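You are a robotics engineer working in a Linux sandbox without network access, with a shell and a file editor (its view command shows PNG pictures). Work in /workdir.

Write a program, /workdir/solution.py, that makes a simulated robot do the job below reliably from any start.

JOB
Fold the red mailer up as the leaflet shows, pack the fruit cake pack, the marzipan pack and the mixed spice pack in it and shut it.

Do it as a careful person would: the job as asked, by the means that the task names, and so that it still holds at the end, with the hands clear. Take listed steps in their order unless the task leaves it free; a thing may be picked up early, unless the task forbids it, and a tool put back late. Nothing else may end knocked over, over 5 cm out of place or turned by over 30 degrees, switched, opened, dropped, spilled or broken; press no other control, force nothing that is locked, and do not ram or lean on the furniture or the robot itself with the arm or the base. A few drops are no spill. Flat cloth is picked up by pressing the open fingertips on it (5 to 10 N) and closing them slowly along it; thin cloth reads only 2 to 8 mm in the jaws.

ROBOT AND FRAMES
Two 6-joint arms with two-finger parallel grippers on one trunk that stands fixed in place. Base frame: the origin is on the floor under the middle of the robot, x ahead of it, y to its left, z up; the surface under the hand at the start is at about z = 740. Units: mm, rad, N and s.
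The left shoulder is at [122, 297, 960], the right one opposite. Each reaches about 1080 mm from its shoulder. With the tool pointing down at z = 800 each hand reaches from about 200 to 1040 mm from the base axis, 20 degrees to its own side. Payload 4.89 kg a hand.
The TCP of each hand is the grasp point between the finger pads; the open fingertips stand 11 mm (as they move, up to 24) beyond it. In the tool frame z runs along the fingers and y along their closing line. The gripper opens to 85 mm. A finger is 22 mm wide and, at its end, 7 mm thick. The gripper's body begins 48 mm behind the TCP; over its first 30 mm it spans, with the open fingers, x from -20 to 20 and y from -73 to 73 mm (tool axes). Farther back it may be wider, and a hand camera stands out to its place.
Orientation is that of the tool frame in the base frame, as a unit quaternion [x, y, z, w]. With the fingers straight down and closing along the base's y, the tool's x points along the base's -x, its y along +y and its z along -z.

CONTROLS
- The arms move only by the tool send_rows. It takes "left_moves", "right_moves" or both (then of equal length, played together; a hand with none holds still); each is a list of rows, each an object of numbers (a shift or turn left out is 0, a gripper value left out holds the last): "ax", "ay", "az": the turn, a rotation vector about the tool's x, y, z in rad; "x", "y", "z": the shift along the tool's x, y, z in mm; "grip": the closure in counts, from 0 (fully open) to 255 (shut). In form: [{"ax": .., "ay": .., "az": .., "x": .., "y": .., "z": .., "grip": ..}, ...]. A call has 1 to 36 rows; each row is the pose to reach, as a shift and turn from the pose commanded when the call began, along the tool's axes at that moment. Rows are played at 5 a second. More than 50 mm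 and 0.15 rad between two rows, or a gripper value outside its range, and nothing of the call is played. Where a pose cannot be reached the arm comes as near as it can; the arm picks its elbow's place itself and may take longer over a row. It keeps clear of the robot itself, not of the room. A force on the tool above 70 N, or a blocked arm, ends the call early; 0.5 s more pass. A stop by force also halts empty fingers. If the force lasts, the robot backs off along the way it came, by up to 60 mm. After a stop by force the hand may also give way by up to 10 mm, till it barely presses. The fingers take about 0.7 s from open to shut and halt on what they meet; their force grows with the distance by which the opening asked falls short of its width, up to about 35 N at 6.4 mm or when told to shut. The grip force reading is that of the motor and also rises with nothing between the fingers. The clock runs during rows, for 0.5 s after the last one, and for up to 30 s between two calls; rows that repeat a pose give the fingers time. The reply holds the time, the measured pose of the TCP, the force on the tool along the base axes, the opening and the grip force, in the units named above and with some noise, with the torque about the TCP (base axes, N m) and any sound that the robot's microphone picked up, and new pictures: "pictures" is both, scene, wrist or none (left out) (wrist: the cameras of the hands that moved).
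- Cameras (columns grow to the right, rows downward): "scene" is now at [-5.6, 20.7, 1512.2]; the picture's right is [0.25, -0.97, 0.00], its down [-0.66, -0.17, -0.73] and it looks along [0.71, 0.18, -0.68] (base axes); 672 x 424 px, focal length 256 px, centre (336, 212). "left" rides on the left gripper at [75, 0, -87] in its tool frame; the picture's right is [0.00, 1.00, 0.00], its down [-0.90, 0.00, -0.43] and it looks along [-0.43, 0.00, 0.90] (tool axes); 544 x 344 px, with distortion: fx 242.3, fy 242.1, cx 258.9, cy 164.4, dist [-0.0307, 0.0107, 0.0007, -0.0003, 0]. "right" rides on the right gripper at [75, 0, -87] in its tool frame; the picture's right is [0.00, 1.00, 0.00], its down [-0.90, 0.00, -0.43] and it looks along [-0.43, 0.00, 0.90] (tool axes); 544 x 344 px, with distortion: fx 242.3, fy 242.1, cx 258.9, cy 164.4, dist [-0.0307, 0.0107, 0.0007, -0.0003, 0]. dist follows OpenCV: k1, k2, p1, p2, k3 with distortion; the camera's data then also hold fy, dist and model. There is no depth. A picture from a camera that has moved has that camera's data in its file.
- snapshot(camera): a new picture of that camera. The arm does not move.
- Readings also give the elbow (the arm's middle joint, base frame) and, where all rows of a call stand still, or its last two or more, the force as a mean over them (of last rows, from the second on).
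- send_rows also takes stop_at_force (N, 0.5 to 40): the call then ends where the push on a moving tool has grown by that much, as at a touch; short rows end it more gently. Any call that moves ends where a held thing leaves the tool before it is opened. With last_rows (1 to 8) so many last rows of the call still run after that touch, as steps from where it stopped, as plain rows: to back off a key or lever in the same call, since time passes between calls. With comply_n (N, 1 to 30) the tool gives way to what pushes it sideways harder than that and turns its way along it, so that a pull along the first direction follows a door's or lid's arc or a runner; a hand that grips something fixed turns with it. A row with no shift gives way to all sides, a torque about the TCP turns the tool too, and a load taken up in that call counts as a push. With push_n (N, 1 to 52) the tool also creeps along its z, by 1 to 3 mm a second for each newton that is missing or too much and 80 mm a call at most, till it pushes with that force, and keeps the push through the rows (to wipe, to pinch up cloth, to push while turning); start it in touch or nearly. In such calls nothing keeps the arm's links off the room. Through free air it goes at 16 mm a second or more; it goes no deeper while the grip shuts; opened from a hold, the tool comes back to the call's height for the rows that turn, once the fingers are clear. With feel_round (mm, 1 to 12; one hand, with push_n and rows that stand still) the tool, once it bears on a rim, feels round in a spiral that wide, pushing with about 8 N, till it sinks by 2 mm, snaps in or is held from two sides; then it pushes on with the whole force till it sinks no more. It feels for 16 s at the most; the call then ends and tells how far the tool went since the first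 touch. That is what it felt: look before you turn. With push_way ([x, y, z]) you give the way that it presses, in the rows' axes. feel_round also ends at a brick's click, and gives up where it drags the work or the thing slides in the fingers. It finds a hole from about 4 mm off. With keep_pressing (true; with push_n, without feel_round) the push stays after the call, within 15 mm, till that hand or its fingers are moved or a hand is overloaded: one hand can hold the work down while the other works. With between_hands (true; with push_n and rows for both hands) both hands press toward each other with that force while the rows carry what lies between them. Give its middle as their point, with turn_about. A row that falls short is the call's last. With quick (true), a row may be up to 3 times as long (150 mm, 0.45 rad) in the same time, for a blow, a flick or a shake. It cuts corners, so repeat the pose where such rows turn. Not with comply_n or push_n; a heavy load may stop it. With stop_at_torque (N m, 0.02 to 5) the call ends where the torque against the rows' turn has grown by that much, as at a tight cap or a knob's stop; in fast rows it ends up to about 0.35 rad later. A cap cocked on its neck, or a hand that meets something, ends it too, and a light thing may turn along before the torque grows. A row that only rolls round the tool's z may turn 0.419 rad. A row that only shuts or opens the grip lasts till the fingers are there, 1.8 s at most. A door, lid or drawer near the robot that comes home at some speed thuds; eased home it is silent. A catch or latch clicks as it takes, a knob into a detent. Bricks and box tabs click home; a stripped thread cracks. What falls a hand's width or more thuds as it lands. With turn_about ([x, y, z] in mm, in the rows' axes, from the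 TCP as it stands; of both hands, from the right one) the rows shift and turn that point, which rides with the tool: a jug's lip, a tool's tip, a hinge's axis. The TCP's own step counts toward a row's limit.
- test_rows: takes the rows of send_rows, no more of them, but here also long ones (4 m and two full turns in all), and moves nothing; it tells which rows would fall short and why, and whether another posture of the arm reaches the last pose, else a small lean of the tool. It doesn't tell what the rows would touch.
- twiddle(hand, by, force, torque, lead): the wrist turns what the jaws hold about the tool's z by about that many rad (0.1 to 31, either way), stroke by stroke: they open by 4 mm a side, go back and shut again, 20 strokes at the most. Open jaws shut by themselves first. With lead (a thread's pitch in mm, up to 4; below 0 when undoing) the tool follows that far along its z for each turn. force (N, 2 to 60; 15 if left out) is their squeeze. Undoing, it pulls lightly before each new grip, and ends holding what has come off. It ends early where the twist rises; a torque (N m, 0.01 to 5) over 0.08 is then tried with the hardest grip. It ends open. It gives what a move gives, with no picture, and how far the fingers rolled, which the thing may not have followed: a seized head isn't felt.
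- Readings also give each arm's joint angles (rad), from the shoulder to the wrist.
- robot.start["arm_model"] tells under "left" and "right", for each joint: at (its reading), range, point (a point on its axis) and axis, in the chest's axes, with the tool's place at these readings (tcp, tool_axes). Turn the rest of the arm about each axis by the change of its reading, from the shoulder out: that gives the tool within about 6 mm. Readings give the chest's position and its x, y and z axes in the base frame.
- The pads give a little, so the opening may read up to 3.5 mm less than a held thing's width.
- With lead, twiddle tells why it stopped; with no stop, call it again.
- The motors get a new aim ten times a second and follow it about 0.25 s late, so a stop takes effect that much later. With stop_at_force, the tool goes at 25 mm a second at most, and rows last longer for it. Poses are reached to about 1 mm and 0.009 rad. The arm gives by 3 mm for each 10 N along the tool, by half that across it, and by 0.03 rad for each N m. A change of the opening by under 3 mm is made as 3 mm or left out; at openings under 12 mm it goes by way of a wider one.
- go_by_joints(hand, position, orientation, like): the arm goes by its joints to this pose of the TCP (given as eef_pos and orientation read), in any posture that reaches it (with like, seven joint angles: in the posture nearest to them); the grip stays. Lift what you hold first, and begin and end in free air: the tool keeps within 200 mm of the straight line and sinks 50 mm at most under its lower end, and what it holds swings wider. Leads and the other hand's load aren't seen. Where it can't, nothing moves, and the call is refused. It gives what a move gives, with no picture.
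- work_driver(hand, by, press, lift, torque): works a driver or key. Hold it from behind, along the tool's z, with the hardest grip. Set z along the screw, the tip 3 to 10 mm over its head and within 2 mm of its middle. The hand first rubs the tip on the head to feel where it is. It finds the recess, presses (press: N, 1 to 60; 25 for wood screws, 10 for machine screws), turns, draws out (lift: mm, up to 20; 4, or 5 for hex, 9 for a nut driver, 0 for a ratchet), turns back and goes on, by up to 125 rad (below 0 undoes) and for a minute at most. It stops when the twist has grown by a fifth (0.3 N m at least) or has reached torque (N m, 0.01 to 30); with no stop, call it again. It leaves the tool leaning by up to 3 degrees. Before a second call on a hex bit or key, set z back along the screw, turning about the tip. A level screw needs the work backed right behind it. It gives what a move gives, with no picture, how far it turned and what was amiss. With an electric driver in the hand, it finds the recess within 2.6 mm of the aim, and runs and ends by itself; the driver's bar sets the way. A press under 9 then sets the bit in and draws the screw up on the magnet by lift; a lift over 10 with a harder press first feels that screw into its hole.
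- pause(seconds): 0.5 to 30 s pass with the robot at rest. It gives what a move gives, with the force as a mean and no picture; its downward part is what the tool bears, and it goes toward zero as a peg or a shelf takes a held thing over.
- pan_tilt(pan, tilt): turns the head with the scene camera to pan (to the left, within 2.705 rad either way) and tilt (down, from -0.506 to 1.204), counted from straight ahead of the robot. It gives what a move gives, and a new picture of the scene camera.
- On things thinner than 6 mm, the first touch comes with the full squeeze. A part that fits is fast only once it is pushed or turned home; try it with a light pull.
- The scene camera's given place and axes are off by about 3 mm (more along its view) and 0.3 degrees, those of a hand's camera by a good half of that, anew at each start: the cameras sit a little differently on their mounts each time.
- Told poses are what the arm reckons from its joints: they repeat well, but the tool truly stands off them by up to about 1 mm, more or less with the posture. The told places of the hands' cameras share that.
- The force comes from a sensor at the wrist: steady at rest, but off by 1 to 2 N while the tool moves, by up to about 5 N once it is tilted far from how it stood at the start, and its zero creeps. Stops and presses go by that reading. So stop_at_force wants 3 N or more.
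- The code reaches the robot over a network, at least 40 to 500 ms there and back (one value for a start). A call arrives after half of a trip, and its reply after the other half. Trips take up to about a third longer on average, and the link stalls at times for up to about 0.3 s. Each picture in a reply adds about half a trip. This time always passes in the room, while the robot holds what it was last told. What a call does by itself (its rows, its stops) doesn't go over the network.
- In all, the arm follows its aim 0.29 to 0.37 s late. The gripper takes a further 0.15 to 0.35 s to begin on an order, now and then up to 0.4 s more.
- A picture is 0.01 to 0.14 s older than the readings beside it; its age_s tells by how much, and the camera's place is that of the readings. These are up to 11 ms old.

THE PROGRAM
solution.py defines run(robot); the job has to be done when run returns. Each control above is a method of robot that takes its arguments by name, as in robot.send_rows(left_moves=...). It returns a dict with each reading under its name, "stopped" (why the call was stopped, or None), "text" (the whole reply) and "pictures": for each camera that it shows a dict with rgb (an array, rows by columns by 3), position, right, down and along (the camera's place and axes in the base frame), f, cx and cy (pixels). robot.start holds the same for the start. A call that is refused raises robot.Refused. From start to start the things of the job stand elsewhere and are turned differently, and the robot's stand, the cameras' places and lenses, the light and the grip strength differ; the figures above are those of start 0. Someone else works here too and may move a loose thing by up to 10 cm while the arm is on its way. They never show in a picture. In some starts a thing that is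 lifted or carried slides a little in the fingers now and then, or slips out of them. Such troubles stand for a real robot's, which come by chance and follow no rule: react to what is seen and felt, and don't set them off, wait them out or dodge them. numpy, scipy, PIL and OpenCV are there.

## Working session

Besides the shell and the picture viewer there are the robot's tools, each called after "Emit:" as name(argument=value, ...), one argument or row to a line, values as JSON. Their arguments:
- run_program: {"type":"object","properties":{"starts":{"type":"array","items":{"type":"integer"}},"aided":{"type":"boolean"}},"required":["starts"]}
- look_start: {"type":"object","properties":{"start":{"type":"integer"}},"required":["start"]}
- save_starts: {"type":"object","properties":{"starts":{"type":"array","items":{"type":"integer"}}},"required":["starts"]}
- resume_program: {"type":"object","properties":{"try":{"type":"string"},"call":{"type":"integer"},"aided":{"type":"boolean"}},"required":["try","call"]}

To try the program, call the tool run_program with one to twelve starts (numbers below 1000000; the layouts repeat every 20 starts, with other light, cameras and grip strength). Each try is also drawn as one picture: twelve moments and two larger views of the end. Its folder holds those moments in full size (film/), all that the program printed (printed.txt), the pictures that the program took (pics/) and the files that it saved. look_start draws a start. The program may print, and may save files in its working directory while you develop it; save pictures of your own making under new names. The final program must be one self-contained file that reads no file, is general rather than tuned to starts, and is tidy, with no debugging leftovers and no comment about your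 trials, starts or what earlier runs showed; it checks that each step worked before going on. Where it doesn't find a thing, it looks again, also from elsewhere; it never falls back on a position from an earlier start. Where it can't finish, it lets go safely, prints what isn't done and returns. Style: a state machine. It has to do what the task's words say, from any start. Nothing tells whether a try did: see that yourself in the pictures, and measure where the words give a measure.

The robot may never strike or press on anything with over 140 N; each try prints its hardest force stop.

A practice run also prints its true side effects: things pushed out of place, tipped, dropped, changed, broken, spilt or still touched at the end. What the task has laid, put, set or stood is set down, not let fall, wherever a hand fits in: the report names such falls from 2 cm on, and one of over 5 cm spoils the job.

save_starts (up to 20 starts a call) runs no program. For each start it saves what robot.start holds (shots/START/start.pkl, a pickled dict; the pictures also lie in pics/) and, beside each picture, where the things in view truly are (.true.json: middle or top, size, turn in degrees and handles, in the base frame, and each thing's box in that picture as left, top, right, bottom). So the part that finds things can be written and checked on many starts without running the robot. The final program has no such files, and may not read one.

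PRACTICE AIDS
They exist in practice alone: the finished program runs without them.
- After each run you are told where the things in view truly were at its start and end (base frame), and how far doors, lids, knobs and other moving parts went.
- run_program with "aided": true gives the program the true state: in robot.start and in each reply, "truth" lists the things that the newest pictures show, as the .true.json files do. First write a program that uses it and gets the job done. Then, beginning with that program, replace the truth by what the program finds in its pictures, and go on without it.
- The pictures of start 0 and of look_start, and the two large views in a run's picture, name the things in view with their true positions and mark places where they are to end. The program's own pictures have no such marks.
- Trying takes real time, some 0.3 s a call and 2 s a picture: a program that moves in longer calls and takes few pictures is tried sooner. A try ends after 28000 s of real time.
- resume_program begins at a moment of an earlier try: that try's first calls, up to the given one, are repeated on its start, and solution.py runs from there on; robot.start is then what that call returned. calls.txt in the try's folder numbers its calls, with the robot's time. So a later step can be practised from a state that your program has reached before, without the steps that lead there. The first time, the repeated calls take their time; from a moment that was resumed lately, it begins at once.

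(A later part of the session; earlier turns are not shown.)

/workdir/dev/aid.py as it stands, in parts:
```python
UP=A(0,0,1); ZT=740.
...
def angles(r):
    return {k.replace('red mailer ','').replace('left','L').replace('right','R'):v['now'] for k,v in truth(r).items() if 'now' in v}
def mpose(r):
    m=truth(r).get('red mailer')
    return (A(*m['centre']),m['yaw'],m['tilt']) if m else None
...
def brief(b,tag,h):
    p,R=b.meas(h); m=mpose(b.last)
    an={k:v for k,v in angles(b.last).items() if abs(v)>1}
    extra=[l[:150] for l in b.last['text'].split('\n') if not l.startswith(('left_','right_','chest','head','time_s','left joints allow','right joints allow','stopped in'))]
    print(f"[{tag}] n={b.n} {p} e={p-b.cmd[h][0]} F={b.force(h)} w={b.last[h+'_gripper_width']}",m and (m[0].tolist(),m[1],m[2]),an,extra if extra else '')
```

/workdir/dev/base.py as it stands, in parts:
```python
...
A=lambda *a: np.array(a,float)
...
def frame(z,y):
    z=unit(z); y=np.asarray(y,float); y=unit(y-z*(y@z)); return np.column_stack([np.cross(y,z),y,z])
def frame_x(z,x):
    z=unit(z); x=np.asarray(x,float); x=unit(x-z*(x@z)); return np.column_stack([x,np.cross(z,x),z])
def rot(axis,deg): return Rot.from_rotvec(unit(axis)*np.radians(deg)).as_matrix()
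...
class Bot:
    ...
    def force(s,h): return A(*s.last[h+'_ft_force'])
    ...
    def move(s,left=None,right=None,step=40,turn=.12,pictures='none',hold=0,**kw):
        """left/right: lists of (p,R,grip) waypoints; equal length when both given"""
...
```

Emit:
resume_program(
  try="runs/006_start12",
  call=15,
  aided=true,
)

```text
start 12: the program ran to its end; ended at 115 s after 35 calls; force stops 1, the hardest at 70 N; side effects: none; picture: runs/007_start12/film.png
truly, at the start (base frame, mm): red mailer middle [774.0, 317.0, 741.0], turned -96.0 degrees; fruit cake pack middle [832.0, 610.0, 755.0], turned -155.0 degrees; red mailer inside top [778.0, 316.0, 743.0], turned -96.0 degrees; marzipan pack middle [702.0, -6.0, 749.0], turned 88.0 degrees; mixed spice pack middle [840.0, -66.0, 750.0], turned 47.0 degrees; red mailer right inner wall middle [755.0, 131.0, 741.0], turned to 0.0 degrees (shut 90.0, open 0.0); red mailer right wall top middle [758.0, 163.0, 741.0], turned to 0.0 degrees (shut 90.0, open 0.0); red mailer right front ear middle [676.0, 210.0, 741.0], turned to -0.0 degrees (shut 90.0, open 0.0); red mailer right outer wall middle [762.0, 195.0, 741.0], turned to -0.0 degrees (shut 90.0, open 0.0); red mailer left front ear middle [700.0, 441.0, 741.0], turned to -0.0 degrees (shut 90.0, open 0.0); red mailer right back ear middle [849.0, 193.0, 741.0], turned to 0.0 degrees (shut 90.0, open 0.0); red mailer front wall middle [687.0, 326.0, 741.0], turned to 0.0 degrees (shut 90.0, open 0.0)
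truly, at the end (base frame, mm): red mailer middle [783.0, 215.0, 742.0], turned -94.0 degrees; fruit cake pack middle [832.0, 610.0, 755.0], turned -155.0 degrees; red mailer inside top [787.0, 215.0, 743.0], turned -94.0 degrees; marzipan pack middle [661.0, 720.0, 749.0], turned 0.0 degrees; mixed spice pack middle [900.0, -260.0, 750.0], turned 0.0 degrees; red mailer back wall middle [871.0, 209.0, 742.0], turned to 0.0 degrees (shut 90.0, open 0.0); red mailer right outer wall middle [775.0, 93.0, 742.0], turned to 0.0 degrees (shut 90.0, open 0.0); red mailer front wall middle [696.0, 221.0, 742.0], turned to 0.2 degrees (shut 90.0, open 0.0); red mailer right back ear middle [862.0, 94.0, 742.0], turned to 0.3 degrees (shut 90.0, open 0.0); red mailer left outer wall middle [791.0, 337.0, 742.0], turned to 0.1 degrees (shut 90.0, open 0.0); red mailer left back ear middle [877.0, 325.0, 742.0], turned to 0.5 degrees (shut 90.0, open 0.0); red mailer lid middle [957.0, 204.0, 742.0], turned to -0.0 degrees (shut 90.0, open 0.0); red mailer right wall top middle [773.0, 60.0, 742.0], turned to 0.0 degrees (shut 90.0, open 0.0); red mailer right front ear middle [689.0, 105.0, 742.0], turned to 0.2 degrees (shut 90.0, open 0.0); red mailer left wall top middle [793.0, 369.0, 742.0], turned to 0.0 degrees (shut 90.0, open 0.0); red mailer left front ear middle [704.0, 336.0, 742.0], turned to 0.3 degrees (shut 90.0, open 0.0)
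truly, parts that move: red mailer right inner wall turns from 90 (shut) to 0 (open) degrees: 0 at the start, 0 to 0 on the way, 0 at the end; red mailer right wall top turns from 90 (shut) to 0 (open) degrees: 0 at the start, 0 to 0 on the way, 0 at the end; red mailer right front ear turns from 90 (shut) to 0 (open) degrees: -0 at the start, -0 to 0.2 on the way, 0.2 at the end; red mailer right outer wall turns from 90 (shut) to 0 (open) degrees: -0 at the start, -0 to 0.2 on the way, 0 at the end; red mailer left front ear turns from 90 (shut) to 0 (open) degrees: -0 at the start, -0 to 0.3 on the way, 0.3 at the end; red mailer right back ear turns from 90 (shut) to 0 (open) degrees: 0 at the start, 0 to 0.3 on the way, 0.3 at the end; red mailer front wall turns from 90 (shut) to 0 (open) degrees: 0 at the start, 0 to 0.3 on the way, 0.2 at the end; red mailer right lid wing turns from 90 (shut) to 0 (open) degrees: 0 at the start, 0 to 0.3 on the way, 0.3 at the end
 on the tool changed by as much as was asked; the commanded pose now lies on the row's line, as far along as the tool got
[shut press] n=13 [808.1 291.3 766.1] e=[0.  0.  6.7] F=[-3.1  1.5 13.4] w=0.0 ([777.0, 291.0, 741.0], -95.0, 0) {} ['stops so far: 1, the hardest at 70 N']
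[shut drag] n=14 [809.  262.9 766.2] e=[0.9 1.6 6.8] F=[-0.1  7.2 13. ] w=0.0 ([779.0, 275.0, 741.0], -95.0, 0) {} ['stops so far: 1, the hardest at 70 N']
STOP stopped in row 2 (left hand): the force on the tool changed by as much as was asked; the commanded pose now lies on the row's line, as far along as the tool got
[tiltx press] n=18 [808.9 273.  764.5] e=[ 0.1 -1.5  2.9] F=[ 0.7 -1.5  5.3] w=86.4 ([779.0, 277.0, 741.0], -95.0, 0) {} ['stops so far: 1, the hardest at 70 N']
[tiltx drag] n=19 [808.5 244.8 762.9] e=[-0.3  0.3  1.3] F=[1.6 2.8 1.9] w=85.6 ([779.0, 264.0, 741.0], -94.0, 0) {} ['stops so far: 1, the hardest at 70 N']
STOP stopped in row 2 (left hand): the force on the tool changed by as much as was asked; the commanded pose now lies on the row's line, as far along as the tool got
[tilty press] n=23 [809.1 264.  756.5] e=[ 0.1 -0.4  6.3] F=[-6.6  1.3 16.1] w=85.6 ([779.0, 264.0, 741.0], -94.0, 0) {} ['stops so far: 1, the hardest at 70 N']
[tilty drag] n=24 [810.2 236.  755.8] e=[1.2 1.6 5.6] F=[-1.2  6.4 13. ] w=86.4 ([781.0, 248.0, 741.0], -94.0, 0) {} ['stops so far: 1, the hardest at 70 N']
STOP stopped in row 1 (left hand): the held thing left the tool; the commanded pose is now the measured one
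STOP stopped in row 2 (left hand): the force on the tool changed by as much as was asked; the commanded pose now lies on the row's line, as far along as the tool got
[tilty shut press] n=28 [811.1 246.6 768.6] e=[0.  0.  6.6] F=[-4.3  1.3 17.3] w=0.0 ([781.0, 247.0, 741.0], -94.0, 0) {} ['stops so far: 1, the hardest at 70 N']
[tilty shut drag] n=29 [813.  219.1 768.8] e=[1.9 2.5 6.8] F=[-1.6  7.6 15.7] w=0.0 ([782.0, 233.0, 741.0], -94.0, 0) {} ['stops so far: 1, the hardest at 70 N']
STOP stopped in row 2 (left hand): the force on the tool changed by as much as was asked; the commanded pose now lies on the row's line, as far along as the tool got
[tiltx shut press] n=33 [812.1 233.  764.1] e=[-0.1  0.   5.6] F=[-2.8  2.  12.4] w=0.0 ([782.0, 233.0, 741.0], -94.0, 0) {} ['stops so far: 1, the hardest at 70 N']
[tiltx shut drag] n=34 [812.9 204.8 764.1] e=[0.7 1.8 5.6] F=[-0.3  6.5 12.4] w=0.0 ([783.0, 215.0, 741.0], -94.0, 0) {} ['stops so far: 1, the hardest at 70 N']
```

```bash
cd /workdir; cat > dev/p.sh <<'E'
#!/bin/bash
d=$(ls -d /workdir/runs/* | tail -1); echo $d; grep -v '^STOP stopped in' $d/printed.txt | cut -c1-${1:-260}
E
chmod +x dev/p.sh; dev/p.sh
```

```text
/workdir/runs/007_start12
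[open press] n=3 [804.5 318.1 753. ] e=[0.1 0.1 6.5] F=[-2.9  0.8 13.7] w=85.6 ([774.0, 317.0, 741.0], -96.0, 0) {} 
[open drag] n=4 [805.5 290.  752.5] e=[1.1 2.  6. ] F=[ 1.2  6.1 11.3] w=86.4 ([776.0, 301.0, 741.0], -95.0, 0) {} 
[open press] n=8 [804.9 299.8 752.6] e=[ 0.   0.5 13.1] F=[-7.6 -1.6 27.2] w=85.6 ([775.0, 300.0, 741.0], -95.0, 0) {} 
[open drag] n=9 [805.9 282.5 753. ] e=[0. 0. 0.] F=[-0.6  0.5  2.7] w=85.6 ([776.0, 291.0, 741.0], -95.0, 0) {} ['stops so far: 1, the hardest at 70 N']
[shut press] n=13 [808.1 291.3 766.1] e=[0.  0.  6.7] F=[-3.1  1.5 13.4] w=0.0 ([777.0, 291.0, 741.0], -95.0, 0) {} ['stops so far: 1, the hardest at 70 N']
[shut drag] n=14 [809.  262.9 766.2] e=[0.9 1.6 6.8] F=[-0.1  7.2 13. ] w=0.0 ([779.0, 275.0, 741.0], -95.0, 0) {} ['stops so far: 1, the hardest at 70 N']
[tiltx press] n=18 [808.9 273.  764.5] e=[ 0.1 -1.5  2.9] F=[ 0.7 -1.5  5.3] w=86.4 ([779.0, 277.0, 741.0], -95.0, 0) {} ['stops so far: 1, the hardest at 70 N']
[tiltx drag] n=19 [808.5 244.8 762.9] e=[-0.3  0.3  1.3] F=[1.6 2.8 1.9] w=85.6 ([779.0, 264.0, 741.0], -94.0, 0) {} ['stops so far: 1, the hardest at 70 N']
[tilty press] n=23 [809.1 264.  756.5] e=[ 0.1 -0.4  6.3] F=[-6.6  1.3 16.1] w=85.6 ([779.0, 264.0, 741.0], -94.0, 0) {} ['stops so far: 1, the hardest at 70 N']
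[tilty drag] n=24 [810.2 236.  755.8] e=[1.2 1.6 5.6] F=[-1.2  6.4 13. ] w=86.4 ([781.0, 248.0, 741.0], -94.0, 0) {} ['stops so far: 1, the hardest at 70 N']
[tilty shut press] n=28 [811.1 246.6 768.6] e=[0.  0.  6.6] F=[-4.3  1.3 17.3] w=0.0 ([781.0, 247.0, 741.0], -94.0, 0) {} ['stops so far: 1, the hardest at 70 N']
[tilty shut drag] n=29 [813.  219.1 768.8] e=[1.9 2.5 6.8] F=[-1.6  7.6 15.7] w=0.0 ([782.0, 233.0, 741.0], -94.0, 0) {} ['stops so far: 1, the hardest at 70 N']
[tiltx shut press] n=33 [812.1 233.  764.1] e=[-0.1  0.   5.6] F=[-2.8  2.  12.4] w=0.0 ([782.0, 233.0, 741.0], -94.0, 0) {} ['stops so far: 1, the hardest at 70 N']
[tiltx shut drag] n=34 [812.9 204.8 764.1] e=[0.7 1.8 5.6] F=[-0.3  6.5 12.4] w=0.0 ([783.0, 215.0, 741.0], -94.0, 0) {} ['stops so far: 1, the hardest at 70 N']
```

```bash
cd /workdir; cat >> dev/aid.py <<'E'
TIP=23.5
def tip(p,R,g=None): return (A(*p)-R[:,2]*TIP,R,g)
E
cat > dev/e4.py <<'E'
def run(robot):
    b=Bot(robot)
    c,yaw,_=mpose(b.last); c[2]=740; M=rot(UP,yaw); W=lambda u,v,z: c+M@A(u,v,z)
    RL=M@frame([0.6,-0.1,-1],[0,-1,0]); RL=M@frame_x([0.7,-0.2,-1],[-1,0,0])
    RR=M@frame_x([0,0,-1],[0,-1,0])
    b.move(left=[tip(W(-30,10,100),RL,255),tip(W(-30,10,25),RL)],right=[tip(W(60,-135,120),RR,255),tip(W(60,-135,20),RR)],hold=1)
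    b.move(left=[tip(W(-30,10,0),RL)],stop_at_force=5); brief(b,'touchL','left')
    b.move(left=[(b.cmd['left'][0]-A(0,0,8),None)],hold=2); brief(b,'pressL','left')
    b.move(right=[tip(W(60,-135,-5),RR)],stop_at_force=4); brief(b,'touchR','right')
    b.move(right=[tip(W(60,-135,0.8),RR)],hold=1); brief(b,'R','right')
    for v in(-128,-126,-124,-122):
        b.move(right=[tip(W(60,v,0.8),RR)],hold=1); brief(b,f'v{v}','right')
    for a in(5,10,15,20,30,40,50,60,70,80,90):
        r=52; t=np.radians(a)
        b.move(right=[tip(W(60,-59-r*np.cos(t)-11,0.8+50*np.sin(t)),RR)],step=4,hold=1,pictures='both' if a in(20,90) else 'none'); brief(b,f'a{a}','right')
    b.move(right=[tip(W(60,-140,60),RR)],step=10,hold=2); brief(b,'off','right')
    b.last=robot.pause(seconds=10); b.n+=1; brief(b,'10s','right')
    b.last=robot.pause(seconds=20); b.n+=1; brief(b,'30s','right')
E
cat dev/base.py dev/aid.py dev/e4.py > solution.py
```

```text
(no output)
```

Emit:
resume_program(
  try="runs/006_start12",
  call=21,
  aided=true,
)

```text
start 12: the program ran to its end; ended at 132 s after 23 calls; force stops 0; side effects: gift box is still touched; picture: runs/008_start12/film.png
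truly, at the start (base frame, mm): red mailer middle [774.0, 317.0, 741.0], turned -96.0 degrees; fruit cake pack middle [832.0, 610.0, 755.0], turned -155.0 degrees; red mailer inside top [778.0, 316.0, 743.0], turned -96.0 degrees; marzipan pack middle [702.0, -6.0, 749.0], turned 88.0 degrees; mixed spice pack middle [840.0, -66.0, 750.0], turned 47.0 degrees; red mailer right inner wall middle [755.0, 131.0, 741.0], turned to 0.0 degrees (shut 90.0, open 0.0); red mailer right wall top middle [758.0, 163.0, 741.0], turned to 0.0 degrees (shut 90.0, open 0.0); red mailer right front ear middle [676.0, 210.0, 741.0], turned to -0.0 degrees (shut 90.0, open 0.0); red mailer right outer wall middle [762.0, 195.0, 741.0], turned to -0.0 degrees (shut 90.0, open 0.0); red mailer left front ear middle [700.0, 441.0, 741.0], turned to -0.0 degrees (shut 90.0, open 0.0); red mailer right back ear middle [849.0, 193.0, 741.0], turned to 0.0 degrees (shut 90.0, open 0.0); red mailer front wall middle [687.0, 326.0, 741.0], turned to 0.0 degrees (shut 90.0, open 0.0)
truly, at the end (base frame, mm): red mailer middle [729.0, 174.0, 741.0], turned -91.0 degrees; red mailer inside top [733.0, 174.0, 743.0], turned -91.0 degrees; mixed spice pack middle [900.0, -260.0, 750.0], turned 0.0 degrees; red mailer left outer wall middle [730.0, 297.0, 742.0], turned to 0.1 degrees (shut 90.0, open 0.0); red mailer back wall middle [817.0, 173.0, 742.0], turned to 0.0 degrees (shut 90.0, open 0.0); red mailer left back ear middle [817.0, 289.0, 742.0], turned to 0.0 degrees (shut 90.0, open 0.0); red mailer front wall middle [641.0, 176.0, 742.0], turned to 0.4 degrees (shut 90.0, open 0.0); red mailer left wall top middle [731.0, 329.0, 742.0], turned to -0.0 degrees (shut 90.0, open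 0.0); red mailer right front ear middle [640.0, 60.0, 742.0], turned to 0.0 degrees (shut 90.0, open 0.0); red mailer left front ear middle [644.0, 292.0, 742.0], turned to 0.0 degrees (shut 90.0, open 0.0); red mailer left inner wall middle [731.0, 361.0, 742.0], turned to 0.0 degrees (shut 90.0, open 0.0); red mailer right outer wall middle [727.0, 52.0, 742.0], turned to 0.0 degrees (shut 90.0, open 0.0); red mailer lid middle [903.0, 172.0, 742.0], turned to -0.0 degrees (shut 90.0, open 0.0); red mailer left lid wing middle [906.0, 275.0, 742.0], turned to 0.1 degrees (shut 90.0, open 0.0); red mailer right back ear middle [814.0, 57.0, 742.0], turned to 0.1 degrees (shut 90.0, open 0.0); red mailer right wall top middle [726.0, 19.0, 742.0], turned to -0.0 degrees (shut 90.0, open 0.0)
truly, parts that move: red mailer right inner wall turns from 90 (shut) to 0 (open) degrees: 0 at the start, 0 to 0.1 on the way, -0 at the end; red mailer right wall top turns from 90 (shut) to 0 (open) degrees: 0 at the start, 0 to 0.1 on the way, -0 at the end; red mailer right front ear turns from 90 (shut) to 0 (open) degrees: -0 at the start, -0 to -0 on the way, 0 at the end; red mailer right outer wall turns from 90 (shut) to 0 (open) degrees: -0 at the start, -0 to -0 on the way, 0 at the end; red mailer left front ear turns from 90 (shut) to 0 (open) degrees: -0 at the start, -0 to -0 on the way, 0 at the end; red mailer right back ear turns from 90 (shut) to 0 (open) degrees: 0 at the start, 0 to 0.1 on the way, 0.1 at the end; red mailer front wall turns from 90 (shut) to 0 (open) degrees: 0 at the start, 0 to 3 on the way, 0.4 at the end; red mailer back wall turns from 90 (shut) to 0 (open) degrees: -0 at the start, -0 to 0.1 on the way, 0 at the end
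long as the tool got
[touchL] n=2 [740.4 217.  768.5] e=[0. 0. 0.] F=[-0.1  0.6  4. ] w=0.0 ([725.0, 174.0, 741.0], -92.0, 0) {} 
[pressL] n=3 [740.6 217.1 767.5] e=[0.2 0.1 7. ] F=[-5.  -1.  21.5] w=0.0 ([725.0, 174.0, 741.0], -92.0, 0) {} 
[touchR] n=4 [587.7 118.5 758.7] e=[-0.3 -0.2  0.2] F=[0.1 0.4 0.3] w=0.0 ([725.0, 174.0, 741.0], -92.0, 0) {} 
[R] n=5 [588.  119.1 765.1] e=[0.  0.4 0.8] F=[ 0.   0.  -0.2] w=0.0 ([725.0, 174.0, 741.0], -92.0, 0) {} 
[v-128] n=6 [595.1 118.3 764.4] e=[ 0.1 -0.2  0.1] F=[0.1 0.1 0.3] w=0.0 ([725.0, 174.0, 741.0], -92.0, 0) {} 
[v-126] n=7 [595.6 118.4 765. ] e=[-1.4 -0.   0.7] F=[-1.9  0.1  1. ] w=0.0 ([726.0, 174.0, 741.0], -92.0, 0) {} 
[v-124] n=8 [596.9 118.  764.9] e=[-2.1 -0.4  0.6] F=[-4.8 -1.3  0.5] w=0.0 ([727.0, 174.0, 741.0], -92.0, 0) {} 
[v-122] n=9 [598.7 117.9 765.1] e=[-2.3 -0.4  0.8] F=[-5.7 -1.4  0.8] w=0.0 ([728.0, 174.0, 741.0], -91.0, 0) {} 
[a5] n=10 [599.5 118.2 768.4] e=[-1.7 -0.1 -0.3] F=[-3.9 -0.9 -0.8] w=0.0 ([729.0, 174.0, 741.0], -91.0, 0) {'front wall': 3.0} 
[a10] n=11 [601.5 118.1 773.6] e=[-0.3 -0.2  0.6] F=[-0.2  0.1  0. ] w=0.0 ([729.0, 174.0, 741.0], -91.0, 0) {} 
[a15] n=12 [602.8 118.4 777.7] e=[0.  0.2 0.5] F=[-0.2  0.3 -0.3] w=0.0 ([729.0, 174.0, 741.0], -91.0, 0) {} 
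[a20] n=13 [604.  117.7 782.1] e=[-0.1 -0.5  0.7] F=[ 0.1 -0.1  0.1] w=0.0 ([729.0, 174.0, 741.0], -91.0, 0) {} 
[a30] n=14 [607.8 118.1 789.4] e=[-0.1  0.   0.1] F=[ 0.1 -0.1  0.1] w=0.0 ([729.0, 174.0, 741.0], -91.0, 0) {} 
[a40] n=15 [613.5 117.6 796.7] e=[ 0.4 -0.3  0.3] F=[-0.2  0.6 -0.1] w=0.0 ([729.0, 174.0, 741.0], -91.0, 0) {} 
[a50] n=16 [619.4 117.7 803.3] e=[-0.1  0.1  0.7] F=[-0.3  0.   0.1] w=0.0 ([729.0, 174.0, 741.0], -91.0, 0) {} 
[a60] n=17 [627.1 117.2 807.9] e=[ 0.1 -0.2  0.3] F=[-0.3  0.1 -0.1] w=0.0 ([729.0, 174.0, 741.0], -91.0, 0) {} 
[a70] n=18 [635.  116.9 811.3] e=[-0.2 -0.2  0. ] F=[ 0.   0.  -0.1] w=0.0 ([729.0, 174.0, 741.0], -91.0, 0) {} 
[a80] n=19 [644.  116.6 814.2] e=[ 0.1 -0.2  0.7] F=[-0.3  0.1 -0.2] w=0.0 ([729.0, 174.0, 741.0], -91.0, 0) {} 
[a90] n=20 [653.1 116.4 814.8] e=[ 0.2 -0.1  0.5] F=[-0.5  0.4  0.2] w=0.0 ([729.0, 174.0, 741.0], -91.0, 0) {} 
[off] n=21 [582.9 118.8 823.9] e=[-0.1 -0.1  0.4] F=[0.2 0.  0.4] w=0.0 ([729.0, 174.0, 741.0], -91.0, 0) {} 
[10s] n=22 [582.9 118.8 823.9] e=[-0.1 -0.1  0.4] F=[0.1 0.1 0.3] w=0.0 ([729.0, 174.0, 741.0], -91.0, 0) {} 
[30s] n=23 [582.9 118.8 823.9] e=[-0.1 -0.1  0.4] F=[0.  0.  0.3] w=0.0 ([729.0, 174.0, 741.0], -91.0, 0) {}
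```

```bash
cd /workdir; dev/p.sh
```

```text
/workdir/runs/008_start12
[touchL] n=2 [740.4 217.  768.5] e=[0. 0. 0.] F=[-0.1  0.6  4. ] w=0.0 ([725.0, 174.0, 741.0], -92.0, 0) {} 
[pressL] n=3 [740.6 217.1 767.5] e=[0.2 0.1 7. ] F=[-5.  -1.  21.5] w=0.0 ([725.0, 174.0, 741.0], -92.0, 0) {} 
[touchR] n=4 [587.7 118.5 758.7] e=[-0.3 -0.2  0.2] F=[0.1 0.4 0.3] w=0.0 ([725.0, 174.0, 741.0], -92.0, 0) {} 
[R] n=5 [588.  119.1 765.1] e=[0.  0.4 0.8] F=[ 0.   0.  -0.2] w=0.0 ([725.0, 174.0, 741.0], -92.0, 0) {} 
[v-128] n=6 [595.1 118.3 764.4] e=[ 0.1 -0.2  0.1] F=[0.1 0.1 0.3] w=0.0 ([725.0, 174.0, 741.0], -92.0, 0) {} 
[v-126] n=7 [595.6 118.4 765. ] e=[-1.4 -0.   0.7] F=[-1.9  0.1  1. ] w=0.0 ([726.0, 174.0, 741.0], -92.0, 0) {} 
[v-124] n=8 [596.9 118.  764.9] e=[-2.1 -0.4  0.6] F=[-4.8 -1.3  0.5] w=0.0 ([727.0, 174.0, 741.0], -92.0, 0) {} 
[v-122] n=9 [598.7 117.9 765.1] e=[-2.3 -0.4  0.8] F=[-5.7 -1.4  0.8] w=0.0 ([728.0, 174.0, 741.0], -91.0, 0) {} 
[a5] n=10 [599.5 118.2 768.4] e=[-1.7 -0.1 -0.3] F=[-3.9 -0.9 -0.8] w=0.0 ([729.0, 174.0, 741.0], -91.0, 0) {'front wall': 3.0} 
[a10] n=11 [601.5 118.1 773.6] e=[-0.3 -0.2  0.6] F=[-0.2  0.1  0. ] w=0.0 ([729.0, 174.0, 741.0], -91.0, 0) {} 
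[a15] n=12 [602.8 118.4 777.7] e=[0.  0.2 0.5] F=[-0.2  0.3 -0.3] w=0.0 ([729.0, 174.0, 741.0], -91.0, 0) {} 
[a20] n=13 [604.  117.7 782.1] e=[-0.1 -0.5  0.7] F=[ 0.1 -0.1  0.1] w=0.0 ([729.0, 174.0, 741.0], -91.0, 0) {} 
[a30] n=14 [607.8 118.1 789.4] e=[-0.1  0.   0.1] F=[ 0.1 -0.1  0.1] w=0.0 ([729.0, 174.0, 741.0], -91.0, 0) {} 
[a40] n=15 [613.5 117.6 796.7] e=[ 0.4 -0.3  0.3] F=[-0.2  0.6 -0.1] w=0.0 ([729.0, 174.0, 741.0], -91.0, 0) {} 
[a50] n=16 [619.4 117.7 803.3] e=[-0.1  0.1  0.7] F=[-0.3  0.   0.1] w=0.0 ([729.0, 174.0, 741.0], -91.0, 0) {} 
[a60] n=17 [627.1 117.2 807.9] e=[ 0.1 -0.2  0.3] F=[-0.3  0.1 -0.1] w=0.0 ([729.0, 174.0, 741.0], -91.0, 0) {} 
[a70] n=18 [635.  116.9 811.3] e=[-0.2 -0.2  0. ] F=[ 0.   0.  -0.1] w=0.0 ([729.0, 174.0, 741.0], -91.0, 0) {} 
[a80] n=19 [644.  116.6 814.2] e=[ 0.1 -0.2  0.7] F=[-0.3  0.1 -0.2] w=0.0 ([729.0, 174.0, 741.0], -91.0, 0) {} 
[a90] n=20 [653.1 116.4 814.8] e=[ 0.2 -0.1  0.5] F=[-0.5  0.4  0.2] w=0.0 ([729.0, 174.0, 741.0], -91.0, 0) {} 
[off] n=21 [582.9 118.8 823.9] e=[-0.1 -0.1  0.4] F=[0.2 0.  0.4] w=0.0 ([729.0, 174.0, 741.0], -91.0, 0) {} 
[10s] n=22 [582.9 118.8 823.9] e=[-0.1 -0.1  0.4] F=[0.1 0.1 0.3] w=0.0 ([729.0, 174.0, 741.0], -91.0, 0) {} 
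[30s] n=23 [582.9 118.8 823.9] e=[-0.1 -0.1  0.4] F=[0.  0.  0.3] w=0.0 ([729.0, 174.0, 741.0], -91.0, 0) {} 
```

```bash
cd /workdir; cat > dev/e5.py <<'E'
def run(robot):
    b=Bot(robot)
    c,yaw,_=mpose(b.last); c[2]=740; M=rot(UP,yaw); W=lambda u,v,z: c+M@A(u,v,z)
    RL=M@frame_x([0.5,-0.2,-1],[-1,0,0])
    b.move(left=[tip(W(0,90,100),RL,255),tip(W(0,90,25),RL)],hold=1)
    b.move(left=[tip(W(0,90,0),RL)],stop_at_force=5)
    p=b.cmd['left'][0]-A(0,0,3)
    b.move(left=[(p,None),(p-A(80,0,0),None)],step=10); brief(b,'drag','left')
    b.move(left=[(p-A(80,0,-30),None)])
    c,yaw,_=mpose(b.last); c[2]=740; M=rot(UP,yaw)
    RR=M@frame_x([0,1,-1],[1,0,0])
    b.move(left=[tip(W(-30,30,25),RL)],hold=1)
    b.move(left=[tip(W(-30,30,0),RL)],stop_at_force=5)
    b.move(left=[(b.cmd['left'][0]-A(0,0,6),None)],right=[tip(W(50,-160,100),RR,255),tip(W(50,-160,-20),RR),tip(W(50,-110,-20),RR)],hold=2); brief(b,'under','right')
    def at(a,r=42):
        t=np.radians(a); return tip(W(50,-59-r*np.cos(t)-7*np.sin(t),1.5+r*np.sin(t)-7*np.cos(t)),RR)
    def go(a,tag=''):
        b.move(right=[at(a)],step=8,hold=2); brief(b,f'a{a}'+tag,'right')
    b.move(right=[tip(W(50,-110,-12),RR)],step=5,hold=2); brief(b,'z-12','right')
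    for a in(-5,0,10,20,10,0,20,35,50,35,20,50,70,90,70,50,35): go(a)
    b.last=robot.pause(seconds=10); b.n+=1; brief(b,'10s','right')
    for a in(70,90,110,90,70,50,90,110,130,110,90,70): go(a)
    b.last=robot.pause(seconds=10); b.n+=1; brief(b,'10s','right')
    b.move(right=[at(50)],pictures='both'); brief(b,'end','right')
E
cat dev/base.py dev/aid.py dev/e5.py > solution.py
```

```text
(no output)
```

Emit:
resume_program(
  try="runs/006_start12",
  call=21,
  aided=true,
)

```text
start 12: the program ran to its end; ended at 157 s after 40 calls; force stops 0; side effects: gift box is still touched; picture: runs/009_start12/film.png
truly, at the start (base frame, mm): red mailer middle [774.0, 317.0, 741.0], turned -96.0 degrees; fruit cake pack middle [832.0, 610.0, 755.0], turned -155.0 degrees; red mailer inside top [778.0, 316.0, 743.0], turned -96.0 degrees; marzipan pack middle [702.0, -6.0, 749.0], turned 88.0 degrees; mixed spice pack middle [840.0, -66.0, 750.0], turned 47.0 degrees; red mailer right inner wall middle [755.0, 131.0, 741.0], turned to 0.0 degrees (shut 90.0, open 0.0); red mailer right wall top middle [758.0, 163.0, 741.0], turned to 0.0 degrees (shut 90.0, open 0.0); red mailer right front ear middle [676.0, 210.0, 741.0], turned to -0.0 degrees (shut 90.0, open 0.0); red mailer right outer wall middle [762.0, 195.0, 741.0], turned to -0.0 degrees (shut 90.0, open 0.0); red mailer left front ear middle [700.0, 441.0, 741.0], turned to -0.0 degrees (shut 90.0, open 0.0); red mailer right back ear middle [849.0, 193.0, 741.0], turned to 0.0 degrees (shut 90.0, open 0.0); red mailer front wall middle [687.0, 326.0, 741.0], turned to 0.0 degrees (shut 90.0, open 0.0)
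truly, at the end (base frame, mm): red mailer middle [685.0, 168.0, 741.0], turned -86.0 degrees; fruit cake pack middle [832.0, 610.0, 755.0], turned -155.0 degrees; red mailer inside top [689.0, 168.0, 743.0], turned -86.0 degrees; mixed spice pack middle [900.0, -260.0, 750.0], turned 0.0 degrees; red mailer front wall middle [610.0, 163.0, 766.0], turned to 56.9 degrees (shut 90.0, open 0.0); red mailer back wall middle [773.0, 174.0, 742.0], turned to 0.0 degrees (shut 90.0, open 0.0); red mailer right front ear middle [618.0, 48.0, 765.0], turned to 0.0 degrees (shut 90.0, open 0.0); red mailer left outer wall middle [677.0, 290.0, 742.0], turned to 0.6 degrees (shut 90.0, open 0.0); red mailer left back ear middle [764.0, 289.0, 742.0], turned to 0.1 degrees (shut 90.0, open 0.0); red mailer left wall top middle [675.0, 323.0, 742.0], turned to -0.0 degrees (shut 90.0, open 0.0); red mailer left front ear middle [603.0, 279.0, 765.0], turned to 0.0 degrees (shut 90.0, open 0.0); red mailer lid middle [859.0, 179.0, 742.0], turned to -0.0 degrees (shut 90.0, open 0.0); red mailer right outer wall middle [692.0, 46.0, 742.0], turned to 0.4 degrees (shut 90.0, open 0.0); red mailer left inner wall middle [673.0, 354.0, 742.0], turned to 0.0 degrees (shut 90.0, open 0.0); red mailer left lid wing middle [854.0, 282.0, 742.0], turned to 0.1 degrees (shut 90.0, open 0.0); red mailer right back ear middle [778.0, 58.0, 742.0], turned to 0.3 degrees (shut 90.0, open 0.0)
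truly, parts that move: red mailer right inner wall turns from 90 (shut) to 0 (open) degrees: 0 at the start, 0 to 0 on the way, -0 at the end; red mailer right wall top turns from 90 (shut) to 0 (open) degrees: 0 at the start, 0 to 0 on the way, 0 at the end; red mailer right front ear turns from 90 (shut) to 0 (open) degrees: -0 at the start, -0 to -0 on the way, 0 at the end; red mailer right outer wall turns from 90 (shut) to 0 (open) degrees: -0 at the start, -0 to 0.7 on the way, 0.4 at the end; red mailer left front ear turns from 90 (shut) to 0 (open) degrees: -0 at the start, -0 to -0 on the way, 0 at the end; red mailer right back ear turns from 90 (shut) to 0 (open) degrees: 0 at the start, 0 to 0.3 on the way, 0.3 at the end; red mailer front wall turns from 90 (shut) to 0 (open) degrees: 0 at the start, 0 to 111 on the way, 56.9 at the end; red mailer right lid wing turns from 90 (shut) to 0 (open) degrees: 0.1 at the start, 0.1 to 0.2 on the way, 0.2 at the end
593.9 121.6 799.8] e=[-0.6  0.2 -0.3] F=[-3.   1.7 -5. ] w=0.0 ([684.0, 169.0, 746.0], -88.0, 4) {'front wall': 72.0, 'back wall': 4.3} 
[a70] n=23 [581.  121.4 794.9] e=[ 0.4 -0.3 -0.3] F=[-0.8  0.3 -3.2] w=0.0 ([684.0, 169.0, 742.0], -88.0, 0) {'front wall': 64.4} 
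[a50] n=24 [568.7 121.9 786.6] e=[-0.5  0.   0.8] F=[-1.2  0.4 -1.5] w=0.0 ([684.0, 169.0, 741.0], -88.0, 0) {'front wall': 50.2} 
[a35] n=25 [562.8 121.7 777.1] e=[-0.3 -0.3  0.6] F=[ 0.1  0.8 -1.7] w=0.0 ([684.0, 169.0, 741.0], -88.0, 0) {'front wall': 40.3} 
[10s] n=26 [562.8 121.7 777.2] e=[-0.3 -0.3  0.7] F=[-0.3  0.5 -1.7] w=0.0 ([683.0, 169.0, 741.0], -88.0, 0) {'front wall': 40.4} 
[a70] n=27 [580.7 122.1 794.8] e=[ 0.1  0.4 -0.4] F=[-1.4  1.3 -4. ] w=0.0 ([683.0, 169.0, 742.0], -88.0, 1) {'front wall': 63.9} 
[a90] n=28 [594.3 121.2 800.2] e=[-0.2 -0.2  0.1] F=[-2.6  0.2 -3.9] w=0.0 ([684.0, 168.0, 742.0], -87.0, 1) {'front wall': 77.3} 
[a110] n=29 [609.  121.4 800.5] e=[-0.3  0.2  0.5] F=[-3.3  0.8 -3.3] w=0.0 ([685.0, 168.0, 742.0], -87.0, 0) {'front wall': 93.2} 
[a90] n=30 [594.7 121.3 800.7] e=[ 0.2 -0.1  0.6] F=[-0.6  0.7 -1.9] w=0.0 ([685.0, 168.0, 741.0], -87.0, 0) {'front wall': 77.9} 
[a70] n=31 [580.1 121.9 795.5] e=[-0.5  0.2  0.3] F=[-0.1  0.1 -1.8] w=0.0 ([685.0, 168.0, 741.0], -87.0, 0) {'front wall': 62.6} 
[a50] n=32 [570.  121.6 786.2] e=[ 0.8 -0.3  0.4] F=[ 0.5  0.6 -1.3] w=0.0 ([685.0, 168.0, 741.0], -87.0, 0) {'front wall': 49.4} 
[a90] n=33 [594.6 120.8 800.2] e=[ 0.1 -0.6  0.1] F=[-1.4  1.  -3.4] w=0.0 ([685.0, 168.0, 742.0], -87.0, 0) {'front wall': 77.9} 
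[a110] n=34 [608.5 121.7 801.5] e=[-0.8  0.5  1.5] F=[-3.4  2.4 -1.3] w=0.0 ([685.0, 168.0, 741.0], -87.0, 0) {'front wall': 92.8} 
[a130] n=35 [622.9 121.2 796.3] e=[-0.3  0.3  1.5] F=[-3.   1.6  0.5] w=0.0 ([685.0, 168.0, 741.0], -87.0, 0) {'front wall': 111.0} 
[a110] n=36 [609.2 121.2 800.3] e=[-0.1  0.   0.3] F=[-1.6  0.9 -2. ] w=0.0 ([685.0, 168.0, 741.0], -86.0, 0) {'front wall': 94.1} 
[a90] n=37 [594.7 121.2 800.3] e=[ 0.2 -0.2  0.2] F=[ 0.1  0.1 -2. ] w=0.0 ([685.0, 168.0, 741.0], -86.0, 0) {'front wall': 78.0} 
[a70] n=38 [581.  121.2 795.9] e=[ 0.4 -0.5  0.7] F=[ 0.3  0.5 -1.6] w=0.0 ([685.0, 168.0, 741.0], -86.0, 0) {'front wall': 63.4} 
[10s] n=39 [581.  121.2 795.9] e=[ 0.4 -0.5  0.7] F=[ 0.   0.6 -1.7] w=0.0 ([685.0, 168.0, 741.0], -86.0, 0) {'front wall': 63.5} 
[end] n=40 [569.9 121.6 786.4] e=[ 0.7 -0.3  0.6] F=[ 0.5  1.2 -1.3] w=0.0 ([685.0, 168.0, 741.0], -86.0, 0) {'front wall': 56.9}
```

```bash
cd /workdir; dev/p.sh 200 | head -24
```

```text
/workdir/runs/009_start12
[drag] n=3 [740.8 181.6 768.4] e=[0.8 0.3 2.8] F=[3.5 2.6 7.9] w=0.0 ([679.0, 170.0, 742.0], -91.0, 0) {} 
[under] n=7 [549.9 121.8 735.8] e=[-0.6 -0.4 -0.8] F=[-2.8 -0.3 -2.6] w=0.0 ([679.0, 170.0, 741.0], -90.0, 0) {'front wall': 2.5} 
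[z-12] n=8 [550.5 122.  744.4] e=[-0.  -0.2 -0.2] F=[-0.5 -0.6 -4.5] w=0.0 ([679.0, 170.0, 742.0], -90.0, 1) {'front wall': 9.0} 
[a-5] n=9 [558.8 122.3 747.8] e=[-1.5  0.3  0.3] F=[-6.3 -1.4 -3.9] w=0.0 ([683.0, 169.0, 743.0], -88.0, 2) {'front wall': 11.8, 'back wall': 1.7} 
[a0] n=10 [559.2 122.1 750.6] e=[-0.3  0.  -0.5] F=[-3.   1.3 -4.3] w=0.0 ([683.0, 169.0, 744.0], -88.0, 3) {'front wall': 11.8, 'back wall': 2.6} 
[a10] n=11 [559.3 122.1 758.2] e=[ 0.3  0.  -0.3] F=[-1.   0.6 -5.4] w=0.0 ([684.0, 169.0, 746.0], -88.0, 4) {'front wall': 12.7, 'back wall': 4.4} 
[a20] n=12 [559.9 122.1 765.5] e=[ 0.2  0.  -0.4] F=[-0.6  1.  -5.5] w=0.0 ([684.0, 169.0, 748.0], -88.0, 6) {'front wall': 14.3, 'back wall': 6.1} 
[a10] n=13 [558.6 122.  758.2] e=[-0.4 -0.1 -0.3] F=[-1.6  1.1 -4.2] w=0.0 ([684.0, 169.0, 745.0], -88.0, 4) {'front wall': 14.1, 'back wall': 3.8} 
[a0] n=14 [558.  122.  751.2] e=[-1.5 -0.1  0.1] F=[-5.1 -1.1 -3.3] w=0.0 ([683.0, 169.0, 743.0], -88.0, 2) {'front wall': 13.2, 'back wall': 1.8} 
[a20] n=15 [560.  121.9 765.1] e=[ 0.3 -0.2 -0.8] F=[-0.7  0.7 -5.3] w=0.0 ([684.0, 169.0, 748.0], -88.0, 6) {'front wall': 13.8, 'back wall': 6.2} 
[a35] n=16 [563.1 121.9 775.7] e=[-0.  -0.1 -0.8] F=[-1.3  2.3 -5.7] w=0.0 ([684.0, 169.0, 749.0], -88.0, 7) {'front wall': 20.5, 'back wall': 7.5, 'L outer wall': 1.2} 
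[a50] n=17 [569.  122.  785.4] e=[-0.2  0.1 -0.4] F=[-0.8  1.9 -6.3] w=0.0 ([684.0, 169.0, 749.0], -88.0, 7) {'front wall': 31.8, 'back wall': 7.5, 'L outer wall': 1.2} 
[a35] n=18 [563.3 121.9 775.8] e=[ 0.2 -0.1 -0.7] F=[-0.7 -0.3 -4.5] w=0.0 ([684.0, 169.0, 745.0], -88.0, 4) {'front wall': 30.3, 'back wall': 3.9, 'L outer wall': 1.2} 
[a20] n=19 [559.7 121.9 765.8] e=[ 0.  -0.2 -0.1] F=[-0.7  2.1 -4.1] w=0.0 ([683.0, 169.0, 743.0], -88.0, 1) {'front wall': 27.2, 'back wall': 1.4} 
[a50] n=20 [569.  121.6 785.2] e=[-0.2 -0.3 -0.6] F=[-2.4  1.9 -4.9] w=0.0 ([684.0, 169.0, 746.0], -88.0, 5) {'front wall': 39.0, 'back wall': 4.7} 
[a70] n=21 [579.7 121.8 794.2] e=[-0.9  0.1 -1. ] F=[-2.6  1.4 -5.2] w=0.0 ([684.0, 169.0, 746.0], -88.0, 5) {'front wall': 54.0, 'back wall': 4.8} 
[a90] n=22 [593.9 121.6 799.8] e=[-0.6  0.2 -0.3] F=[-3.   1.7 -5. ] w=0.0 ([684.0, 169.0, 746.0], -88.0, 4) {'front wall': 72.0, 'back wall': 4.3} 
[a70] n=23 [581.  121.4 794.9] e=[ 0.4 -0.3 -0.3] F=[-0.8  0.3 -3.2] w=0.0 ([684.0, 169.0, 742.0], -88.0, 0) {'front wall': 64.4} 
[a50] n=24 [568.7 121.9 786.6] e=[-0.5  0.   0.8] F=[-1.2  0.4 -1.5] w=0.0 ([684.0, 169.0, 741.0], -88.0, 0) {'front wall': 50.2} 
[a35] n=25 [562.8 121.7 777.1] e=[-0.3 -0.3  0.6] F=[ 0.1  0.8 -1.7] w=0.0 ([684.0, 169.0, 741.0], -88.0, 0) {'front wall': 40.3} 
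[10s] n=26 [562.8 121.7 777.2] e=[-0.3 -0.3  0.7] F=[-0.3  0.5 -1.7] w=0.0 ([683.0, 169.0, 741.0], -88.0, 0) {'front wall': 40.4} 
[a70] n=27 [580.7 122.1 794.8] e=[ 0.1  0.4 -0.4] F=[-1.4  1.3 -4. ] w=0.0 ([683.0, 169.0, 742.0], -88.0, 1) {'front wall': 63.9} 
[a90] n=28 [594.3 121.2 800.2] e=[-0.2 -0.2  0.1] F=[-2.6  0.2 -3.9] w=0.0 ([684.0, 168.0, 742.0], -87.0, 1) {'front wall': 77.3} 
```

View /workdir/runs/009_start12/film.png

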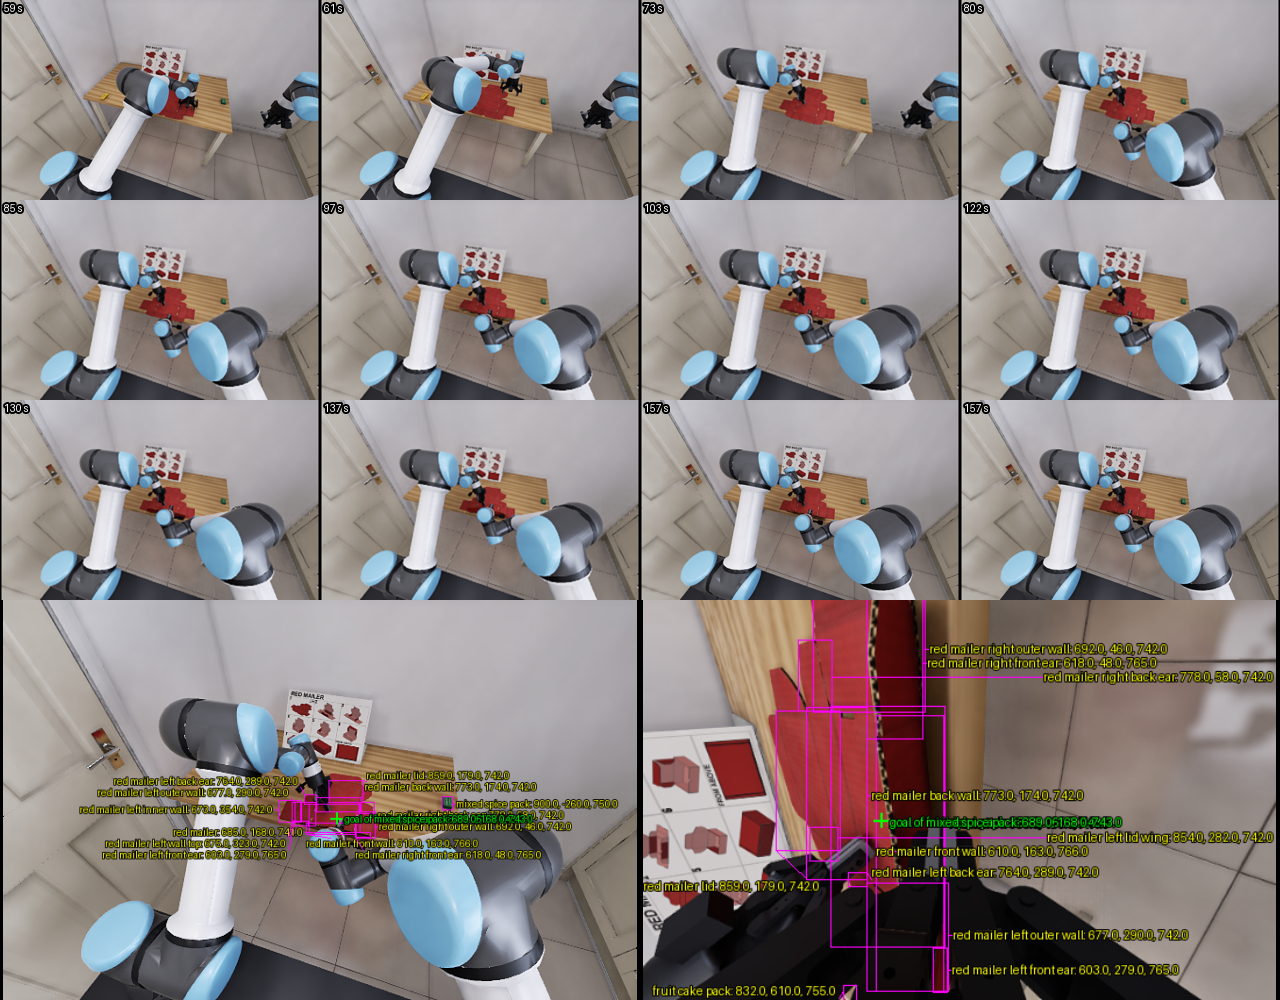

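```bash
cd /workdir; cat > dev/e6.py <<'E'
def run(robot):
    b=Bot(robot)
    b.cmd['left']=(b.cmd['left'][0]-A(0,0,5.3),b.cmd['left'][1])
    c,yaw,_=mpose(b.last); c[2]=740; M=rot(UP,yaw); W=lambda u,v,z: c+M@A(u,v,z)
    RR=M@frame_x([0,1,-1],[1,0,0])
    def at(a,r=42):
        t=np.radians(a); return tip(W(50,-59-r*np.cos(t)-9*np.sin(t),1.5+r*np.sin(t)-9*np.cos(t)),RR)
    cur=[50]
    def go(a,hold=2):
        n=int(abs(a-cur[0])/12)+1
        b.move(right=[at(x) for x in np.linspace(cur[0],a,n+1)[1:]],hold=hold); cur[0]=a
        return angles(b.last).get('front wall')
    def wait(s):
        b.last=robot.pause(seconds=s); b.n+=1; return angles(b.last).get('front wall')
    for a,w in((130,0),(130,20),(150,0),(165,0),(165,0),(180,0),(186,0),(186,20)):
        m=go(a); F=b.force('right')
        if w: wait(w)
        F2=b.force('right')
        r=go(40); r2=wait(10)
        print(a,w,'max',m,F,F2,'rest',r,r2,mpose(b.last))
    for a in(70,80,90,100,110,120): 
        m=go(a,4); print(m,b.force('right'))
    print(go(40),wait(30),wait(30),wait(30))
E
cat dev/base.py dev/aid.py dev/e6.py > solution.py
```

```text
(no output)
```

Emit:
resume_program(
  try="runs/009_start12",
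  call=61,
  aided=true,
)

```text
start 12: the program ran to its end; ended at 449 s after 36 calls; force stops 0; side effects: gift box is still touched; picture: runs/010_start12/film.png
truly, at the start (base frame, mm): red mailer middle [774.0, 317.0, 741.0], turned -96.0 degrees; fruit cake pack middle [832.0, 610.0, 755.0], turned -155.0 degrees; red mailer inside top [778.0, 316.0, 743.0], turned -96.0 degrees; marzipan pack middle [702.0, -6.0, 749.0], turned 88.0 degrees; mixed spice pack middle [840.0, -66.0, 750.0], turned 47.0 degrees; red mailer right inner wall middle [755.0, 131.0, 741.0], turned to 0.0 degrees (shut 90.0, open 0.0); red mailer right wall top middle [758.0, 163.0, 741.0], turned to 0.0 degrees (shut 90.0, open 0.0); red mailer right front ear middle [676.0, 210.0, 741.0], turned to -0.0 degrees (shut 90.0, open 0.0); red mailer right outer wall middle [762.0, 195.0, 741.0], turned to -0.0 degrees (shut 90.0, open 0.0); red mailer left front ear middle [700.0, 441.0, 741.0], turned to -0.0 degrees (shut 90.0, open 0.0); red mailer right back ear middle [849.0, 193.0, 741.0], turned to 0.0 degrees (shut 90.0, open 0.0); red mailer front wall middle [687.0, 326.0, 741.0], turned to 0.0 degrees (shut 90.0, open 0.0)
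truly, at the end (base frame, mm): red mailer middle [689.0, 168.0, 741.0], turned -85.0 degrees; fruit cake pack middle [832.0, 610.0, 755.0], turned -155.0 degrees; red mailer inside top [693.0, 168.0, 743.0], turned -85.0 degrees; mixed spice pack middle [900.0, -260.0, 750.0], turned 0.0 degrees; red mailer back wall middle [777.0, 176.0, 742.0], turned to 0.2 degrees (shut 90.0, open 0.0); red mailer right front ear middle [625.0, 52.0, 771.0], turned to -44.1 degrees (shut 90.0, open 0.0); red mailer front wall middle [633.0, 162.0, 770.0], turned to 96.2 degrees (shut 90.0, open 0.0); red mailer left outer wall middle [677.0, 289.0, 742.0], turned to 0.6 degrees (shut 90.0, open 0.0); red mailer left back ear middle [764.0, 291.0, 742.0], turned to 0.1 degrees (shut 90.0, open 0.0); red mailer left wall top middle [674.0, 322.0, 742.0], turned to -0.1 degrees (shut 90.0, open 0.0); red mailer left front ear middle [605.0, 269.0, 771.0], turned to -44.1 degrees (shut 90.0, open 0.0); red mailer right outer wall middle [701.0, 46.0, 742.0], turned to 0.4 degrees (shut 90.0, open 0.0); red mailer left inner wall middle [671.0, 353.0, 742.0], turned to -0.1 degrees (shut 90.0, open 0.0); red mailer lid middle [863.0, 184.0, 742.0], turned to -0.3 degrees (shut 90.0, open 0.0); red mailer left lid wing middle [854.0, 287.0, 742.0], turned to 0.1 degrees (shut 90.0, open 0.0); red mailer right wall top middle [704.0, 13.0, 742.0], turned to -0.1 degrees (shut 90.0, open 0.0)
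truly, parts that move: red mailer right inner wall turns from 90 (shut) to 0 (open) degrees: 0 at the start, -0.1 to 0 on the way, -0.1 at the end; red mailer right wall top turns from 90 (shut) to 0 (open) degrees: 0 at the start, -0.1 to 0 on the way, -0.1 at the end; red mailer right front ear turns from 90 (shut) to 0 (open) degrees: -0 at the start, -77.1 to -0 on the way, -44.1 at the end; red mailer right outer wall turns from 90 (shut) to 0 (open) degrees: -0 at the start, -0 to 0.7 on the way, 0.4 at the end; red mailer left front ear turns from 90 (shut) to 0 (open) degrees: -0 at the start, -77.1 to -0 on the way, -44.1 at the end; red mailer right back ear turns from 90 (shut) to 0 (open) degrees: 0 at the start, 0 to 0.5 on the way, 0.4 at the end; red mailer front wall turns from 90 (shut) to 0 (open) degrees: 0 at the start, 0 to 160.6 on the way, 96.2 at the end; red mailer right lid wing turns from 90 (shut) to 0 (open) degrees: 0.1 at the start, 0.1 to 0.3 on the way, 0.3 at the end
130 0 max 120.9 [-3.3  0.7 -0.4] [-3.3  0.7 -0.4] rest 63.2 63.2 (array([685., 168., 741.]), -86.0, 0)
130 20 max 120.3 [-3.6  0.2 -1.1] [-2.1 -0.4 -0.8] rest 70.9 70.9 (array([685., 168., 741.]), -86.0, 0)
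150 0 max 136.3 [-4.5  0.3  2.5] [-4.5  0.3  2.5] rest 75.6 75.6 (array([686., 168., 741.]), -86.0, 0)
165 0 max 144.1 [-7.2 -2.1 10.7] [-7.2 -2.1 10.7] rest 80.3 80.3 (array([687., 168., 741.]), -85.0, 0)
165 0 max 144.9 [-8.1 -2.2  9.1] [-8.1 -2.2  9.1] rest 82.6 82.6 (array([687., 168., 741.]), -85.0, 0)
180 0 max 152.9 [-7.3 -1.9 19.6] [-7.3 -1.9 19.6] rest 87.1 87.1 (array([689., 168., 741.]), -85.0, 0)
186 0 max 160.5 [-6.8 -1.9 18.5] [-6.8 -1.9 18.5] rest 90.9 90.9 (array([689., 168., 741.]), -85.0, 0)
186 20 max 160.5 [-6.8 -2.5 18. ] [-5.4 -2.1 17.7] rest 96.2 96.2 (array([689., 168., 741.]), -85.0, 0)
96.2 [ 0.9  0.7 -1.5]
96.2 [ 0.4  0.9 -1.3]
96.2 [-0.2  1.  -1.3]
96.2 [ 0.2  1.  -1.4]
97.1 [-0.3  0.6 -0.8]
106.0 [-0.1  0.7 -0.6]
96.2 96.2 96.2 96.2
```

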